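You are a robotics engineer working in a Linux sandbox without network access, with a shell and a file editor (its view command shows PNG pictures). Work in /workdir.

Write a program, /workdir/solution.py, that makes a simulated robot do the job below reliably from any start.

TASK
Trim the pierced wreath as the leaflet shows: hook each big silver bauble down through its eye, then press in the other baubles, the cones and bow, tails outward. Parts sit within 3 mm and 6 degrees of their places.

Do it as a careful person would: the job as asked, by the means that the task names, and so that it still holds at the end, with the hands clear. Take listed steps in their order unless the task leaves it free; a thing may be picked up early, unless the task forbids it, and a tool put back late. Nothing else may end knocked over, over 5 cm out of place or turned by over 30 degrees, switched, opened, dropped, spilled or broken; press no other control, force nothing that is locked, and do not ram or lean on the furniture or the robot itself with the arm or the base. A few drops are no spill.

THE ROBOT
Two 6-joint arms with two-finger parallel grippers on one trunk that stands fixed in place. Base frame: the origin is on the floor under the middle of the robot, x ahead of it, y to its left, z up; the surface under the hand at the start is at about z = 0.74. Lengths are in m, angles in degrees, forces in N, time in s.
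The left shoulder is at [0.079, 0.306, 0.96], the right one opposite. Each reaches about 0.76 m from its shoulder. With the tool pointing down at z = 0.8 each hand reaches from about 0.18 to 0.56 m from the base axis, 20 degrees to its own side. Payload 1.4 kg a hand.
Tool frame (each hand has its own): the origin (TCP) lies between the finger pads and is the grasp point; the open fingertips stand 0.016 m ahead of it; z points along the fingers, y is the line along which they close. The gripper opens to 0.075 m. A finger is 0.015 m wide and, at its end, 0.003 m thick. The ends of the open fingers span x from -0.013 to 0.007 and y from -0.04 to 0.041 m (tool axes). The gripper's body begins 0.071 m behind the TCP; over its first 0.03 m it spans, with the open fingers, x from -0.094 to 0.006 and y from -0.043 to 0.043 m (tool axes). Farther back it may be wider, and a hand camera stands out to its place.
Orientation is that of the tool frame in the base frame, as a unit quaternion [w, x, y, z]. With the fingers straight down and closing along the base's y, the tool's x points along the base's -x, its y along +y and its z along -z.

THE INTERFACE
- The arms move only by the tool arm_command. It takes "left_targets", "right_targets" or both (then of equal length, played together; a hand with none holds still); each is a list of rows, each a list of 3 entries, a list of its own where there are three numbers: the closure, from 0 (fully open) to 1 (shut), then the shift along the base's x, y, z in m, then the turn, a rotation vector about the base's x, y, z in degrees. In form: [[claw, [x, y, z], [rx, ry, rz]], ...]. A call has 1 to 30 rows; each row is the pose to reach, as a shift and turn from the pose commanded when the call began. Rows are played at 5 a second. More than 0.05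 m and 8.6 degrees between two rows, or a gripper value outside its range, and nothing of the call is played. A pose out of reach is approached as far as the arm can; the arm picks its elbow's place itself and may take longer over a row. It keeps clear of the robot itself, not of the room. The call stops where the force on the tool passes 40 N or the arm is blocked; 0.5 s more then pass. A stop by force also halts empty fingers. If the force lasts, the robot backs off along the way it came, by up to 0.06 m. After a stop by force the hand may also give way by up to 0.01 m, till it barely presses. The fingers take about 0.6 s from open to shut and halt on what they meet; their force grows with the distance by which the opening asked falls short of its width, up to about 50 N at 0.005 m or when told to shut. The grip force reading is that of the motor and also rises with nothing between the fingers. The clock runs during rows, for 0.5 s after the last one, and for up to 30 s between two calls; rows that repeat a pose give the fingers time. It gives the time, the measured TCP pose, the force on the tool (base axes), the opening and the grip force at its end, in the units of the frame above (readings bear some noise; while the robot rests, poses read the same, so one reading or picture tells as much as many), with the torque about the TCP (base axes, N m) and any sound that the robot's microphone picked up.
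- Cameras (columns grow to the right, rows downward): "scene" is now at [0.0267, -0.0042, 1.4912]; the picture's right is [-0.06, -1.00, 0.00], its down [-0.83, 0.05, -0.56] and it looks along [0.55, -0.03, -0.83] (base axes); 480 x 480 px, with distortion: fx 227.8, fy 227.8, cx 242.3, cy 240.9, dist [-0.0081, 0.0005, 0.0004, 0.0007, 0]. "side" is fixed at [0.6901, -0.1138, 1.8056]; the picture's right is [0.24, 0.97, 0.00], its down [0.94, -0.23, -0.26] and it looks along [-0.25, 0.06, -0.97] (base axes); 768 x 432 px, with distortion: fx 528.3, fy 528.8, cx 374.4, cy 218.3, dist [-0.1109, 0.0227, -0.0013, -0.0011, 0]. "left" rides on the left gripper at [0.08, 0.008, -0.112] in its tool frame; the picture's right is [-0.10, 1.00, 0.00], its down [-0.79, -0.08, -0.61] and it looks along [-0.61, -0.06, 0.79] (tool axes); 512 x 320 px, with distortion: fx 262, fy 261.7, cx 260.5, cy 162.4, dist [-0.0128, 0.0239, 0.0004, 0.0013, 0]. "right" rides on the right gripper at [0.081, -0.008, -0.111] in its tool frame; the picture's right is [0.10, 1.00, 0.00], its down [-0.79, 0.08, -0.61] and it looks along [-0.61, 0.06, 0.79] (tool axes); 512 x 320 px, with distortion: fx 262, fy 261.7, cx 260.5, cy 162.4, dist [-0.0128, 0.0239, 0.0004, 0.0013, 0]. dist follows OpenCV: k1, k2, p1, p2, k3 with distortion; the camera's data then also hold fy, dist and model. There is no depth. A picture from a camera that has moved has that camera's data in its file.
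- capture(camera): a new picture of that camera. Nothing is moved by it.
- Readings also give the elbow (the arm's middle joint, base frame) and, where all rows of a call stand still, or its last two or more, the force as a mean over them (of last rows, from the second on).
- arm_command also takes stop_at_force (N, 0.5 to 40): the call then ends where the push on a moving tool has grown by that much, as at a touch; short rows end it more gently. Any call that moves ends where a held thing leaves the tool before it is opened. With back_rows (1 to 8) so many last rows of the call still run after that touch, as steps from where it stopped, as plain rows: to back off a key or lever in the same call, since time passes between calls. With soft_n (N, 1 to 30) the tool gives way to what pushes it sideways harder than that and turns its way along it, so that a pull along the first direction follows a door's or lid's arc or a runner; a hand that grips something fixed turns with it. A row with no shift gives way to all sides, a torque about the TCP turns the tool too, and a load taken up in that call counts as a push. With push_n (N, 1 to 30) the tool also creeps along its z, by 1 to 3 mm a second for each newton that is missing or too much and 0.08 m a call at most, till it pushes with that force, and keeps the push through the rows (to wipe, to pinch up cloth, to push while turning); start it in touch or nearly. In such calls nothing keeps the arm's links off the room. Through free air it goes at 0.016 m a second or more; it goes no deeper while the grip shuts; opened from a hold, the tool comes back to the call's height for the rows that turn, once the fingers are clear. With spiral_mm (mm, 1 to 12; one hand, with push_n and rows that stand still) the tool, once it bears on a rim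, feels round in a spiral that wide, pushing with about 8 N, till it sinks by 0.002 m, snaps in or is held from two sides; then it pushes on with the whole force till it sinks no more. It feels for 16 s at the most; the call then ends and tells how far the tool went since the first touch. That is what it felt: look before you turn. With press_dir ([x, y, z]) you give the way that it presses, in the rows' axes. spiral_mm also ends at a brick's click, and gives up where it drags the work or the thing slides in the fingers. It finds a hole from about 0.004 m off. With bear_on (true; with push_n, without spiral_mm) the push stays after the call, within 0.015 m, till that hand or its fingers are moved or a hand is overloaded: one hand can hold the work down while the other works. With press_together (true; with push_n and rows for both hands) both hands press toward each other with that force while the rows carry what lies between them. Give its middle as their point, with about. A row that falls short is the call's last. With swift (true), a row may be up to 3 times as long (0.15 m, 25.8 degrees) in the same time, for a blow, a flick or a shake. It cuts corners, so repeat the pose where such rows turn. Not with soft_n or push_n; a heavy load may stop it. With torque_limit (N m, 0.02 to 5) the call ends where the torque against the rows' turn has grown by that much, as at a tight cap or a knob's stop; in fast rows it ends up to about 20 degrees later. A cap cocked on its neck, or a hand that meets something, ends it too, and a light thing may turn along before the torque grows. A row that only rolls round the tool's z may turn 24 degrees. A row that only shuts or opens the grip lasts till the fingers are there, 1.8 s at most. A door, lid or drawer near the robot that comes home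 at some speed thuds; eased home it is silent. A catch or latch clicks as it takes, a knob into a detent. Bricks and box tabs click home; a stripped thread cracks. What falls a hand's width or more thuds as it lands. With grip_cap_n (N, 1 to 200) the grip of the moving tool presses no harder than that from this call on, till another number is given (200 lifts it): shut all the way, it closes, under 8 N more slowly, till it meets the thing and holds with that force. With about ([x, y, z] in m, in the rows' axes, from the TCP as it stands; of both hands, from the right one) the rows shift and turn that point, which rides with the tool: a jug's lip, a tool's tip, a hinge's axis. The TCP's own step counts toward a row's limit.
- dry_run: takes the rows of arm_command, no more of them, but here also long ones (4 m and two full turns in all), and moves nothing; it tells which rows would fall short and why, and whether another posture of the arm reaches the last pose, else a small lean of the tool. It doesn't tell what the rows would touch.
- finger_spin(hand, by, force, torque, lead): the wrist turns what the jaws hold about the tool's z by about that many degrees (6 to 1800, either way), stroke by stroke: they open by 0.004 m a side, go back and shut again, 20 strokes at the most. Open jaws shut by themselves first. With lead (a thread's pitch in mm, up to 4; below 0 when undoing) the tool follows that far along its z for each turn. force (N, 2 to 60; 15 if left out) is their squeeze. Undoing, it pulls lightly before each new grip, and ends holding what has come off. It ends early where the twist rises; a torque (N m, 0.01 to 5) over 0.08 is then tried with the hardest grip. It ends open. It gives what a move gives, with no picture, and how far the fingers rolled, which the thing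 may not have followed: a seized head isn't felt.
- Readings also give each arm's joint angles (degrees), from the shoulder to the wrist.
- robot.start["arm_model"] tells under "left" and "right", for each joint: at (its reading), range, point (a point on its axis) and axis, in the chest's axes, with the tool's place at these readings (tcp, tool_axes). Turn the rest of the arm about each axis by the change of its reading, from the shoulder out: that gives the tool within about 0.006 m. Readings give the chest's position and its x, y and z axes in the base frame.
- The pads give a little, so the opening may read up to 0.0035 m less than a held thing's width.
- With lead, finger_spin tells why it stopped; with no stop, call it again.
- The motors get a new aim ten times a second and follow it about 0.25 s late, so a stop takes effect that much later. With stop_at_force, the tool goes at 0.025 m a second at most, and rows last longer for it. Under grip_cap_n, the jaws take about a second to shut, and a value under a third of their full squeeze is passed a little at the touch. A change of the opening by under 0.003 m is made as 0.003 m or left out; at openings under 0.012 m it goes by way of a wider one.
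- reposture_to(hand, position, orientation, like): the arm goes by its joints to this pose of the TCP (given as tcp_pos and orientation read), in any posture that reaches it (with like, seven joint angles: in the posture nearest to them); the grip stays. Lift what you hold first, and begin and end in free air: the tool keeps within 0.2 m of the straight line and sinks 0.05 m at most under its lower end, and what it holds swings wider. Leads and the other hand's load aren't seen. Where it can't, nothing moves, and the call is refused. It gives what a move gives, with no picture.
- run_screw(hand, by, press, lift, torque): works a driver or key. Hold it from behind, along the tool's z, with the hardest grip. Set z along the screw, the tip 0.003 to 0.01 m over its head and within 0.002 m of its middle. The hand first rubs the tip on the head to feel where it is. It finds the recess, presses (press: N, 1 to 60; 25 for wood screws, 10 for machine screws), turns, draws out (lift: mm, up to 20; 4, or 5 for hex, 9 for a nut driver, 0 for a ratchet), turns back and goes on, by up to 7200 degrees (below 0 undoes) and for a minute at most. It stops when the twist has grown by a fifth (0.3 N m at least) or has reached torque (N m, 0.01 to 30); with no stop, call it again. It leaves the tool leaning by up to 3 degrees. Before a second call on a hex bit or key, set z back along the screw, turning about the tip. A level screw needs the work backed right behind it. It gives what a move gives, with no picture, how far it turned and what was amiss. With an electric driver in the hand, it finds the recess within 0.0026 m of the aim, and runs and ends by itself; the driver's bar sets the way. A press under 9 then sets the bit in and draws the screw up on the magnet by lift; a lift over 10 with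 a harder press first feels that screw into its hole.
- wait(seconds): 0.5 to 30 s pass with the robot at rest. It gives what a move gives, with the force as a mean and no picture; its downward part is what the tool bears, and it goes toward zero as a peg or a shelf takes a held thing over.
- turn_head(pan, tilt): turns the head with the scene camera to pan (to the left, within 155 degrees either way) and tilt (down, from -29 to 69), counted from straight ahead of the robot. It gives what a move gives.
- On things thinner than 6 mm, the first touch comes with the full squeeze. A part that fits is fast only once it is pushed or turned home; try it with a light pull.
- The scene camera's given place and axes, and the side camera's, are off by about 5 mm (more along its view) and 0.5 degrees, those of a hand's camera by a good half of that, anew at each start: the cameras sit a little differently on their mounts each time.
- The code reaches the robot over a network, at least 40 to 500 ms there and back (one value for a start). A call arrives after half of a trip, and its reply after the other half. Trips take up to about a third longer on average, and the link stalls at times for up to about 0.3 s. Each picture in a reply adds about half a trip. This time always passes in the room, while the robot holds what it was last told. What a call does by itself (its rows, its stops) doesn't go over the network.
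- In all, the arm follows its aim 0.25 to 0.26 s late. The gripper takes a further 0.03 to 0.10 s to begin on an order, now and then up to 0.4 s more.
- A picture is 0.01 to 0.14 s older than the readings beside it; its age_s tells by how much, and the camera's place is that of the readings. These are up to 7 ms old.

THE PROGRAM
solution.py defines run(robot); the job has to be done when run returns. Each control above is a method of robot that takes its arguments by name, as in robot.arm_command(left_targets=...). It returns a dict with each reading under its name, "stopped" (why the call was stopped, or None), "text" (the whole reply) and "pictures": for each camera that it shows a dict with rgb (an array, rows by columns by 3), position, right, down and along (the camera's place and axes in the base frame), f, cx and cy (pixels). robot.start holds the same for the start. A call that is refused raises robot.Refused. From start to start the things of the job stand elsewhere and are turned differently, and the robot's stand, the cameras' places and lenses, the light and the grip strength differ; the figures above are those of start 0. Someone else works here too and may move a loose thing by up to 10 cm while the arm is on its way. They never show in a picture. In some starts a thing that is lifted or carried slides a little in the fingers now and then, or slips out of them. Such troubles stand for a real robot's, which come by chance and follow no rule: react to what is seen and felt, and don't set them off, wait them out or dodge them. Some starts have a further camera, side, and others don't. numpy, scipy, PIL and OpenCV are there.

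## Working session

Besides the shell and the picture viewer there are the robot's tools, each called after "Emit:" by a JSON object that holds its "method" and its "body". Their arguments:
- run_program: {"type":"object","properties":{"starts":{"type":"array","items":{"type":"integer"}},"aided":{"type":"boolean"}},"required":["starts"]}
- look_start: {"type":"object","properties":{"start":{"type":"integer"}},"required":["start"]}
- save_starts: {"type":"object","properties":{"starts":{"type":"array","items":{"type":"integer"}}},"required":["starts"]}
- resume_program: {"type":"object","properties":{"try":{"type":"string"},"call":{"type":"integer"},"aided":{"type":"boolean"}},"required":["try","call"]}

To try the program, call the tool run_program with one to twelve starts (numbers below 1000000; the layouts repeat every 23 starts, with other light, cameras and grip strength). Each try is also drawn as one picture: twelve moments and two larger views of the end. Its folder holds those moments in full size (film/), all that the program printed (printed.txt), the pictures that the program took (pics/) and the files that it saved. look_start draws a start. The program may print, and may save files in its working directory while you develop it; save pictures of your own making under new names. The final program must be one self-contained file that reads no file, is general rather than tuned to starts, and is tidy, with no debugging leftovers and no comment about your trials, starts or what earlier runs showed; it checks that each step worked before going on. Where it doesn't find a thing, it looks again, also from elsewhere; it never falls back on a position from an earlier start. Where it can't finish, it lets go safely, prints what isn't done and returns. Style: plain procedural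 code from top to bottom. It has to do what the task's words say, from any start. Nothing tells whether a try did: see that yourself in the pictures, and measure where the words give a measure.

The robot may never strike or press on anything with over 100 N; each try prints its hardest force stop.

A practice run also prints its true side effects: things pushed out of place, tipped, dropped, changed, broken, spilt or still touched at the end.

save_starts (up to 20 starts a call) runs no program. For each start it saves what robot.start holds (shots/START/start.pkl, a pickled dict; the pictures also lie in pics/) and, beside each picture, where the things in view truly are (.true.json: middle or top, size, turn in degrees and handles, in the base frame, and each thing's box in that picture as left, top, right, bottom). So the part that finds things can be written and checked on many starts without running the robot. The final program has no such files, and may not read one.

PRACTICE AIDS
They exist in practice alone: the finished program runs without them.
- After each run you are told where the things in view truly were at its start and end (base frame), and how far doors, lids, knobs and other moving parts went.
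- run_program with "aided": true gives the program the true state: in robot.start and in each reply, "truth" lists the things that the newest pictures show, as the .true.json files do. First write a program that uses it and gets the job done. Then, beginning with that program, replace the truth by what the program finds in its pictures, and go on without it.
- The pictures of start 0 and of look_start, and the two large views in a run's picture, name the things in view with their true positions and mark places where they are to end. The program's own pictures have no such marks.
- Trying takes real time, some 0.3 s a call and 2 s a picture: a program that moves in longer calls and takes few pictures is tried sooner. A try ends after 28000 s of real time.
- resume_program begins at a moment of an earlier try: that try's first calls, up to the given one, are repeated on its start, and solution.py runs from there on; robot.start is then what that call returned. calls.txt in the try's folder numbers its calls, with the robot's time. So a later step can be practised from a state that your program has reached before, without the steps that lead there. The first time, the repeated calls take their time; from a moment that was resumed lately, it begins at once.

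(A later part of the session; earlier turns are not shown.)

```bash
cd /workdir && wc -l src/*.py && cat src/a_base.py
```

```text
   509 src/a_base.py
   449 src/b_wreath.py
    75 src/c_room.py
   100 src/d_shapes.py
   284 src/e_fit.py
   190 src/f_find.py
   128 src/g_hands.py
   469 src/h_plan.py
   479 src/i_carry.py
   220 src/j_job.py
  2903 total
"""Trim the pierced wreath as the leaflet shows.

The arms are first calibrated against the wreath's own hole pattern. Every part is then found
by fitting its shape to the edges in the hand cameras' pictures, carried to its place (set down
and taken anew on the way where one grip cannot do it), pressed home and checked.
Lengths are in metres, angles in radians and poses are 4x4 matrices in the base frame.
"""
import itertools
from collections import Counter
from functools import cache, partial
from types import SimpleNamespace as Record

import cv2
import numpy as np
from scipy.spatial import ConvexHull
from scipy.spatial.transform import Rotation

MM, DEG = 0.001, np.pi / 180
UP = np.array([0.0, 0.0, 1.0])
TABLE = 0.74
random = np.random.default_rng(0)
world = Record(robot=None, arms={}, wreath=None, boxes={}, parts=[], heard="", current=None,
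               floor=TABLE + 0.08, wreath_sure=False, steps=Counter())


class Trouble(Exception):
    """A step did not work out and has to be planned anew."""


class WreathLost(Trouble):
    """The wreath has to be found anew."""


# ---------------------------------------------------------------- poses

def pose(position=(0, 0, 0), rotation=np.eye(3)):
    position, rotation = np.asarray(position, float), np.asarray(rotation, float)
    T = np.zeros(np.broadcast_shapes(position.shape[:-1], rotation.shape[:-2]) + (4, 4))
    T[..., :3, :3], T[..., :3, 3], T[..., 3, 3] = rotation, position, 1
    return T


def turn(axis, angle):
    """A turn about the x, y or z axis (0, 1, 2)."""
    i, j = (axis + 1) % 3, (axis + 2) % 3
    T = np.zeros(np.shape(angle) + (4, 4)) + np.eye(4)
    T[..., i, i] = T[..., j, j] = np.cos(angle)
    T[..., j, i], T[..., i, j] = np.sin(angle), -np.sin(angle)
    return T


def rotation(vector):
    vector = np.array(vector, float)
    return Rotation.from_rotvec(vector.reshape(-1, 3)).as_matrix().reshape(vector.shape + (3,))


def inverse(T):
    R = np.swapaxes(T[..., :3, :3], -1, -2)
    return pose(-(R @ T[..., :3, 3:])[..., 0], R)


def nudged(T, step):
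    """T shifted by step[:3] and turned about its own origin by step[3:], in the outer axes."""
    step = np.asarray(step, float)
    return pose(T[..., :3, 3] + step[..., :3], rotation(step[..., 3:]) @ T[..., :3, :3])


def difference(A, B):
    """The step that nudges B to A."""
    R = A[..., :3, :3] @ np.swapaxes(B[..., :3, :3], -1, -2)
    spin = Rotation.from_matrix(R.reshape(-1, 3, 3)).as_rotvec().reshape(R.shape[:-1])
    return np.concatenate([A[..., :3, 3] - B[..., :3, 3], spin], -1)


def shifted(T, shift):
    return pose(shift) @ T


def carry(T, points):
    return points @ np.swapaxes(T[..., :3, :3], -1, -2) + T[..., None, :3, 3]


def norm(v):
    return np.sqrt((v * v).sum(-1))


def unit(v):
    return v / (norm(v)[..., None] + 1e-12)


def heading(v):
    return np.arctan2(v[..., 1], v[..., 0])


def any_angles(count):
    return random.uniform(-np.pi, np.pi, count)


def downward(count, slant):
    """Random orientations whose z axes point down within an angle."""
    lean = np.arccos(random.uniform(np.cos(slant), 1, count))
    return turn(2, any_angles(count)) @ turn(1, np.pi - lean) @ turn(2, any_angles(count))


def polar(radius, angle, z=0.0):
    return np.stack(np.broadcast_arrays(radius * np.cos(angle), radius * np.sin(angle), z), -1)


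# ---------------------------------------------------------------- the arms' geometry

LINKS = pose([[0, 0, 0], [0.02, 0, 0], [0, 0, 0.264], [0.245, 0, 0.06], [0, 0, -0.074], [0, 0, 0]])
AXES = (2, 1, 1, 1, 0, 2)
ZEROS = np.array([0, 0, -90, -90, 0, 0]) * DEG
FLANGE = turn(1, np.pi) @ pose([0.044, 0, 0.1663])
LIMITS = np.array([[-130, -80, 29, -87, -87, -117], [130, 115, 172, 87, 87, 117]]) * DEG
MASSES = np.array([0, 1.47, 0.98, 0.47, 0.4, 0.75])
MASS_CENTRES = np.array([[0, 0, 0], [0, 0, 0.13], [0.125, 0, 0.05], [0, 0, -0.055], [0, 0, 0], [-0.02, 0, -0.07]])
STIFFNESS = np.array([80, 80, 80, 10, 10, 10.0])
MOUNTS = {"left": pose([0.0801, 0.0077, -0.111], rotation(np.array([-28.5, -31.47, 91.7]) * DEG)),
          "right": pose([0.0801, -0.0077, -0.1114], rotation(np.array([-30.6, -27.75, 81.1]) * DEG))}
OPENING = 0.075
BACKLASH, UNLOADED = 0.14 * DEG, np.array([1, 0, 0, 0, 1, 1], bool)

# What the readings miss: joint zeros, sag under load, backlash, the arm's foot, the camera's mount.
ERROR_MEAN = np.r_[np.zeros(6), np.full(3, 0.3 * DEG), -0.2 * DEG, np.full(5, -0.07 * DEG), np.zeros(4), -0.7 * DEG,
                   np.zeros(7)]
ERROR_SPREAD = np.r_[np.array([1, 1, 1, 3, 3, 3]) * DEG, np.full(3, 0.2 * DEG), np.full(6, 0.07 * DEG),
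                     np.array([6, 5, 4]) * MM, np.array([0.4, 0.5, 0.01]) * DEG, np.full(3, 2 * MM),
                     np.full(3, 0.3 * DEG)]


def chain(arm, q):
    """The frames of the six links."""
    T, frames = pose(arm.shoulder), []
    for j in range(6):
        T = T @ LINKS[j] @ turn(AXES[j], q[..., j] + ZEROS[j])
        frames.append(T)
    return np.stack(frames, -3)


def forward(arm, q):
    return chain(arm, q)[..., 5, :, :] @ FLANGE


def backward(arm, T):
    """The joint angles of a tool pose, NaN where it is out of reach."""
    T = T @ inverse(FLANGE)
    wrist = T[..., :3, 3] - arm.shoulder
    swing = heading(wrist)
    M = turn(2, -swing) @ T
    pitch = np.arctan2(M[..., 0, 2], M[..., 2, 2])
    out = norm(wrist[..., :2]) - 0.02 + 0.074 * np.sin(pitch)
    up = wrist[..., 2] + 0.074 * np.cos(pitch)
    upper, fore = 0.264, np.hypot(0.245, 0.06)
    cosine = (out ** 2 + up ** 2 - upper ** 2 - fore ** 2) / (2 * upper * fore)
    bend = np.arccos(np.where(np.abs(cosine) < 1, cosine, np.nan))
    shoulder = np.arctan2(out, up) - np.arctan2(fore * np.sin(bend), upper + fore * cosine)
    elbow = bend + np.arctan2(0.06, 0.245)
    return np.stack([swing, shoulder, elbow, pitch + np.pi - shoulder - elbow,
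                     np.arcsin(np.clip(-M[..., 1, 2], -1, 1)), np.arctan2(M[..., 1, 0], M[..., 1, 1])], -1)


def joint_axes(frames):
    return np.stack([frames[..., j, :3, AXES[j]] for j in range(6)], -2)


def jacobian(arm, q, point):
    frames = chain(arm, q)
    axes = joint_axes(frames)
    columns = np.concatenate([np.cross(axes, point[..., None, :] - frames[..., :3, 3]), axes], -1)
    return np.swapaxes(columns, -1, -2)


def weight_torque(arm, q):
    frames = chain(arm, q)
    centres = carry(frames, MASS_CENTRES[:, None])[..., 0, :]
    moment = np.cumsum((MASSES[:, None] * centres)[..., ::-1, :], -2)[..., ::-1, :]
    moment = moment - np.cumsum(MASSES[::-1])[::-1, None] * frames[..., :3, 3]
    return (np.cross(moment, -9.81 * UP) * joint_axes(frames)).sum(-1)


def joint_error(arm, q, lean, errors):
    sag = np.zeros(np.broadcast_shapes(q.shape, errors.shape[:-1] + (6,)))
    sag[..., 1:4] = errors[..., 6:9] * weight_torque(arm, q)[..., 1:4] / [6, 5, 1]
    return errors[..., :6] + sag + errors[..., 9:15] * lean


def foot_error(arm, errors):
    step = errors[..., 15:21] + errors[..., 3:4] * [0.22, 0, 0, 0, 0, 0]
    return nudged(pose(arm.shoulder), step) @ pose(-arm.shoulder)


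def true_tool(arm, q, lean=0.0, errors=None):
    """Where the tool truly is at the joint readings q; lean is the side on which the backlash lies."""
    errors = arm.errors if errors is None else errors
    return foot_error(arm, errors) @ forward(arm, q + joint_error(arm, q, lean, errors))


def mount(arm, errors=None):
    return nudged(MOUNTS[arm.name], (arm.errors if errors is None else errors)[..., 21:])


def joints_for(arm, T, lean=0.0):
    """The joint readings at which the tool truly is at T."""
    q = backward(arm, inverse(foot_error(arm, arm.errors)) @ T)
    return q - joint_error(arm, q, lean, arm.errors)


def joint_room(q, limits=LIMITS):
    """The least distance to a joint's limit; negative where q cannot be reached."""
    return np.nan_to_num(np.minimum(q - limits[0], limits[1] - q).min(-1), nan=-1.0)


# ---------------------------------------------------------------- keeping clear of things

FINGER_Z = np.array([-60, -51, -48, -42, -31, -20, -10, -2, 4, 9, 13, 16]) * MM
FINGER_FRONT = np.array([-96, -96, -80, -65, -50, -40, -30, -22.5, -17, -12.5, -9.5, -7]) * MM
FINGER_THICKNESS = np.array([23, 23, 21, 19, 14.5, 10.5, 7, 5.3, 4.3, 3.6, 3, 2.6]) * MM
FINGER_BACK = 7.5 * MM
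FINGER_POINTS = np.array([[x, y, z, max(0, -z) / 15]
                          for z, front, thickness in zip(FINGER_Z, FINGER_FRONT, FINGER_THICKNESS)
                          for x in np.linspace(front, FINGER_BACK, 4 if z > 0 else 6) for y in (0, thickness)])
BODY_POINTS = np.array([[x, y, -70, 15] for x in np.linspace(-87, -3, 6) for y in np.linspace(-33, 33, 5)]
                       + [[-44, 0, z, 36] for z in (-110, -140, -170)] + [[x, 0, -125, 12] for x in (5, 25, 45, 65)]
                       + [[86, y, -120, 20] for y in (-8, 8)]) * MM
LINK_POINTS = [(2, [0, 0, 0], 0.055), (2, [0.07, 0, 0.055], 0.05), (2, [0.16, 0, 0.06], 0.045),
               (3, [0, 0, 0], 0.05), (3, [0.035, 0, -0.074], 0.04), (3, [0.065, 0, -0.074], 0.04)]
TRUNK = (pose([0.05, 0, 0.835]), np.array([0.127, 0.44, 0.03]))
BODY = [TRUNK, (pose([-0.03, 0, 1.2]), np.array([0.09, 0.09, 0.4])),
        *((pose([0.06, side, 0.94]), np.array([0.055, 0.055, 0.09])) for side in (0.3, -0.3))]
WREATH_TOP = 0.7692


def hand_spheres(gap):
    """The gripper at an opening as spheres (x, y, z, radius) in the tool frame."""
    shut = np.vstack([FINGER_POINTS, FINGER_POINTS * [1, -1, 1, 1], BODY_POINTS])
    sides = np.repeat([0.5, -0.5, 0], [len(FINGER_POINTS), len(FINGER_POINTS), len(BODY_POINTS)])
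    return shut + np.multiply.outer(gap, sides[:, None] * [0, 1, 0, 0])


def placed(T, spheres):
    centres = carry(T, spheres[..., :3])
    return np.concatenate([centres, np.broadcast_to(spheres[..., 3:], centres.shape[:-1] + (1,))], -1)


def link_spheres(arm, q):
    frames = chain(arm, q)
    return np.concatenate([placed(frames[..., j, :, :], np.array([[*centre, radius]])) for j, centre, radius in LINK_POINTS], -2)


def arm_spheres(arm, q, gap, load=None):
    hand = hand_spheres(gap) if load is None else np.vstack([hand_spheres(gap), load])
    return np.concatenate([link_spheres(arm, q), placed(true_tool(arm, q), hand)], -2)


def part_spheres(but=None):
    """The spheres of each part that is not in a hand."""
    return [placed(part.pose, part.shape.spheres) for part in world.parts if part is not but and not part.holder]


def distance_to_spheres(points, spheres):
    distances = [np.zeros(0)]
    for first in range(0, len(points), 4000):
        some = points[first:first + 4000]
        squares = (some ** 2).sum(1)[:, None] + (spheres[:, :3] ** 2).sum(1) - 2 * some @ spheres[:, :3].T
        distances.append((np.sqrt(np.abs(squares)) - spheres[:, 3]).min(1))
    return np.concatenate(distances)


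def distance_to_box(points, box):
    outside = np.abs((points - box[0][:3, 3]) @ box[0][:3, :3]) - box[1]
    return norm(np.maximum(outside, 0)) + np.minimum(outside.max(-1), 0)


def distance_to_wreath(points):
    radius = norm(points[..., :2] - world.wreath[:2, 3])
    side, above = np.abs(radius - 0.115) - 0.039, points[..., 2] - WREATH_TOP + 0.013
    return np.hypot(np.maximum(side, 0), np.maximum(above, 0)) - 0.013


def distance_to_room(points, parts, far=0.03):
    """How far points are from the fixed things, the wreath and the spheres of the given parts, up to far."""
    distance, columns = np.full(len(points), far), np.ascontiguousarray(points.T)
    things = [(T[:3, 3], np.abs(T[:3, :3]) @ half, partial(distance_to_box, box=(T, half)))
              for T, half in (*BODY, *world.boxes.values())]
    things += [(spheres[0, :3], (np.abs(spheres[:, :3] - spheres[0, :3]) + spheres[:, 3:]).max(0),
                partial(distance_to_spheres, spheres=spheres)) for spheres in parts]
    if world.wreath is not None:
        things.append((world.wreath[:3, 3], np.array([0.17, 0.17, 0.001]) + UP * 0.015, distance_to_wreath))
    for centre, half, measure in things:
        near = np.flatnonzero(np.abs(columns[1] - centre[1]) < half[1] + far)
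        for axis in (2, 0):
            near = near[np.abs(columns[axis, near] - centre[axis]) < half[axis] + far]
        if len(near):
            distance[near] = np.minimum(distance[near], measure(points[near]))
    return distance


def distance_to_arm(points, arm):
    body = arm_spheres(arm, arm.q, arm.gap, load_spheres(arm))
    return distance_to_spheres(points, body[(body[:, 3] > 0.005) | (np.arange(len(body)) % 5 == 0)] + [0, 0, 0, 0.025])


def margins(spheres, arm):
    """How far each set of an arm's spheres keeps from the floor set for it, and from the room and the other arm."""
    points = spheres[..., :3].reshape(-1, 3)
    around = np.minimum(distance_to_room(points, part_spheres(), 0.1), distance_to_arm(points, other_arm(arm)))
    return (np.reshape([points[:, 2] - world.floor, around], (2,) + spheres.shape[:-1]) - spheres[..., 3]).min(-1)


def load_spheres(arm):
    held = [placed(part.in_hand, part.shape.spheres) for part in world.parts if part.holder is arm]
    return held[0] if held else None


def room_at(arm, q):
    return margins(arm_spheres(arm, q, arm.gap, load_spheres(arm)), arm)


# ---------------------------------------------------------------- moving

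def take_readings(reply):
    """Joint angles from the joint and tool readings together, which is finer than either."""
    for arm in world.arms.values():
        side = np.sign(arm.shoulder[1])
        read = np.array(reply[arm.name + "_joint angles"]) * DEG
        q = np.array([-side * read[0], read[1], read[3], read[4], side * (read[5] - np.pi / 2), side * read[6]])
        w, x, y, z = reply[arm.name + "_orientation"]
        tool = pose(reply[arm.name + "_tcp_pos"], Rotation.from_quat([x, y, z, w]).as_matrix())
        weights = np.repeat([1 / (0.1 * MM), 1 / (0.05 * DEG)], 3)
        A = np.vstack([jacobian(arm, q, tool[:3, 3]) * weights[:, None], np.eye(6) / (0.04 * DEG)])
        misfit = np.r_[difference(tool, forward(arm, q)) * weights, np.zeros(6)]
        q = q + np.linalg.lstsq(A, misfit, rcond=None)[0]
        if arm.q is None:
            arm.q = arm.aim = q
        pushed = (arm.aim - q - arm.lag_bias) / (friction_lag(arm, q, 1) - arm.lag_bias)
        arm.q, arm.lean = q, np.clip(np.where(UNLOADED, arm.lean + (q - arm.q) / BACKLASH, pushed), -1, 1)
        arm.gap, arm.grip_force = reply[arm.name + "_finger_gap"], reply[arm.name + "_grasp_force"]
        arm.force = np.array(reply[arm.name + "_wrist_force"])
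    world.heard += " " + str(reply.get("heard", ""))


def friction_lag(arm, q, way):
    """How far the aim has to lead each joint for it to slide in the given way (+1 or -1)."""
    load = np.abs(weight_torque(arm, q))
    band = ([0.2, 0.55, 0.35, 0.45, 0.6, 0.6] + load * [0, 0.1, 0.1, 0.25, 0.2, 0]) * DEG
    return arm.lag_bias + way * band * arm.lag_scale


def tool_of(arm):
    return true_tool(arm, arm.q, arm.lean)


def anchor():
    """After a call that was cut short, command each arm to be where it is, so that its aim is known again."""
    take_readings(reply := world.robot.wait(seconds=0.5))
    for arm in world.arms.values():
        arm.aim, arm.adrift = arm.q.copy(), True
    for name, arm in world.arms.items():
        try:
            take_readings(world.robot.reposture_to(hand=name, position=reply[name + "_tcp_pos"],
                                                   orientation=reply[name + "_orientation"], like=reply[name + "_joint angles"]))
            arm.adrift = False
        except world.robot.Refused as refusal:
            print(refusal)


def play(arm, aims, **options):
    """Send joint aims as rows."""
    aims = np.clip(aims, np.minimum(LIMITS[0] - 2 * DEG, arm.aim), np.maximum(LIMITS[1] + 2 * DEG, arm.aim))
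    for first in range(0, len(aims), 30):
        steps = difference(forward(arm, aims[first:first + 30]), forward(arm, arm.aim))
        rows = [[arm.claw, step[:3].tolist(), (step[3:] / DEG).tolist()] for step in steps]
        try:
            reply = world.robot.arm_command(**{arm.name + "_targets": rows}, **options)
        except world.robot.Refused as refusal:
            raise Trouble(f"the {arm.name} arm refused a move: {refusal}") from refusal
        arm.aim = aims[first:first + 30][-1]
        take_readings(reply)
        short = [key for key in reply if "out of reach" in key]
        if reply["stopped"] or short:
            anchor()
            raise Trouble(f"the {arm.name} arm stopped: {reply['stopped'] or reply[short[0]]}")


def ramp(arm, start, end, pace=1.0):
    """Evenly spaced joint angles from start to end, each within a row's reach of the one before."""
    steps = np.diff(forward(arm, np.linspace(start, end, 9)), axis=0)
    length = max(norm(steps[:, :3, 3]).max() / 0.04, norm(steps[:, :3, :3].reshape(-1, 9)).max() / (10 * DEG))
    return list(np.linspace(start, end, int(8 * length / pace) + 2)[1:])


def follow(arm, waypoints):
    """Pass through joint waypoints, leading each joint by its friction."""
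    aims, q = [arm.aim], arm.q
    for goal in waypoints:
        way = np.sign(goal - q) * (np.abs(goal - q) > 0.1 * DEG)
        aims += ramp(arm, aims[-1], goal + friction_lag(arm, goal, way))
        arm.way, slid, q = way, np.abs(goal - q) > 2 * DEG, goal
    play(arm, aims[1:] + aims[-1:] * 2)
    for _ in range(2):
        if (np.abs(arm.aim - arm.q - arm.lag_bias) > friction_lag(arm, arm.q, 1.3) - arm.lag_bias + 0.3 * DEG).any():
            play(arm, aims[-1:] * 2)
    arm.lean, arm.leads = np.where(slid & UNLOADED, arm.way, arm.lean), np.zeros((3, 6))
    miss = np.clip(arm.aim - arm.q - friction_lag(arm, arm.q, arm.way), -0.5 * DEG, 0.5 * DEG) * slid
    arm.lag_bias = arm.lag_bias + 0.1 * miss * ~UNLOADED
    arm.lag_scale = np.clip(arm.lag_scale + 0.1 * miss * arm.way / DEG, 0.5, 1.8)


def joint_distance(a, b):
    return norm((b - a) * [1.5, 1.5, 1, 0.6, 0.6, 0.4])


def detours(arm, goal):
    """Joint angles over and behind the two ends of a move, through which it may lead."""
    nodes = []
    for q in (arm.q, goal, (arm.q + goal) / 2):
        tool = true_tool(arm, q)
        nodes += [joints_for(arm, shifted(tool, rise * way)) for rise in (0.05, 0.11) for way in (UP, -tool[:3, 2])]
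        nodes += [q - [0, lift * DEG, 0, 0, 0, 0] for lift in (12, 30)]
        nodes.append(np.r_[q[0], arm.park[1:4], 0, q[5]])
    return [tuple(q) for q in nodes if joint_room(q) > 0]


def explore(start, goal, is_free):
    """Grow trees of random free moves from both ends till they meet; gives the path, or None."""
    trees = [{start: [start]}, {goal: [goal]}]
    for attempt in range(700):
        own, other = trees if attempt % 2 else trees[::-1]
        target = random.uniform(*LIMITS)
        near = min(own, key=partial(joint_distance, target))
        new = tuple(near + (target - near) * min(1, random.uniform(0.1, 0.7) / joint_distance(target, near)))
        if is_free(near, new):
            own[new] = own[near] + [new]
            if is_free(new, across := min(other, key=partial(joint_distance, np.array(new)))):
                path = own[new] + other[across][::-1]
                return path[::-1] if path[0] == goal else path
    return None


def route(arm, goal):
    """Waypoints on which the arm and what it holds keep clear of everything."""
    if joint_room(goal) < 0:
        raise Trouble(f"the {arm.name} arm does not reach")
    start, end = tuple(arm.q), tuple(goal)
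    at_ends = np.minimum(room_at(arm, np.array([start, end])), 0.015)[..., None]
    slopes = 0.03 + 2 * np.maximum(-at_ends, 0)

    @cache
    def is_free(a, b):
        path = np.linspace(a, b, int(joint_distance(np.array(a), b) / (1.5 * DEG)) + 3)
        wanted = (at_ends + slopes * np.array([joint_distance(arm.q, path), joint_distance(goal, path)])).min(1)
        wanted = np.minimum(wanted, 0.025) - 0.002
        return all((room_at(arm, path[some]) > wanted[:, some]).all() for some in (slice(3, None, 8), slice(None)))

    if is_free(start, end):
        return [goal]
    paths = [(start, *via, end) for count in (1, 2) for via in itertools.permutations(detours(arm, goal), count)]
    paths.sort(key=lambda path: (joint_distance(np.array(path[1:]), path[:-1]) + 0.05).sum())
    path = next((path for path in paths if all(map(is_free, path, path[1:]))), None) or explore(start, end, is_free)
    if not path:
        raise Trouble(f"no free way for the {arm.name} arm")
    waypoints = [start]
    while waypoints[-1] != end:
        waypoints.append(next(node for node in path[::-1] if is_free(waypoints[-1], node)))
    return np.array(waypoints[1:])


def travel(arm, goal):
    follow(arm, route(arm, goal))
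    if arm.adrift:
        anchor()
        follow(arm, [goal])


def set_fingers(arm, gap, **options):
    arm.claw = float(np.clip(1 - gap / OPENING, 0, 1))
    play(arm, [arm.aim] * 4, **options)


def other_arm(arm):
    return world.arms["left" if arm.name == "right" else "right"]


def is_parked(arm):
    return np.abs(arm.q - arm.park).max() < 5 * DEG


def park(arm):
    if not is_parked(arm):
        travel(arm, arm.park)


def make_way(arm, goal):
    """Park the other arm if it is near the way of this one."""
    spheres = arm_spheres(arm, np.linspace(arm.q, goal, 8), arm.gap).reshape(-1, 4)
    if (distance_to_arm(spheres[:, :3], other_arm(arm)) - spheres[:, 3]).min() < 0.02:
        park(other_arm(arm))


def start_arms():
    for name, side in (("left", 1), ("right", -1)):
        world.arms[name] = Record(name=name, shoulder=np.array([0.06, 0.3 * side, 0.96]), errors=ERROR_MEAN.copy(),
                                  park=np.array([55 * side, -12, 100, 75, 0, 0]) * DEG, claw=0.0, q=None, adrift=False,
                                  way=np.zeros(6), lean=np.zeros(6), leads=np.zeros((3, 6)),
                                  lag_bias=np.zeros(6), lag_scale=np.ones(6), gains=np.ones(3, np.float32))
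    take_readings(world.robot.start)
    for arm in world.arms.values():
        make_view(world.robot.start["pictures"][arm.name], arm)
```

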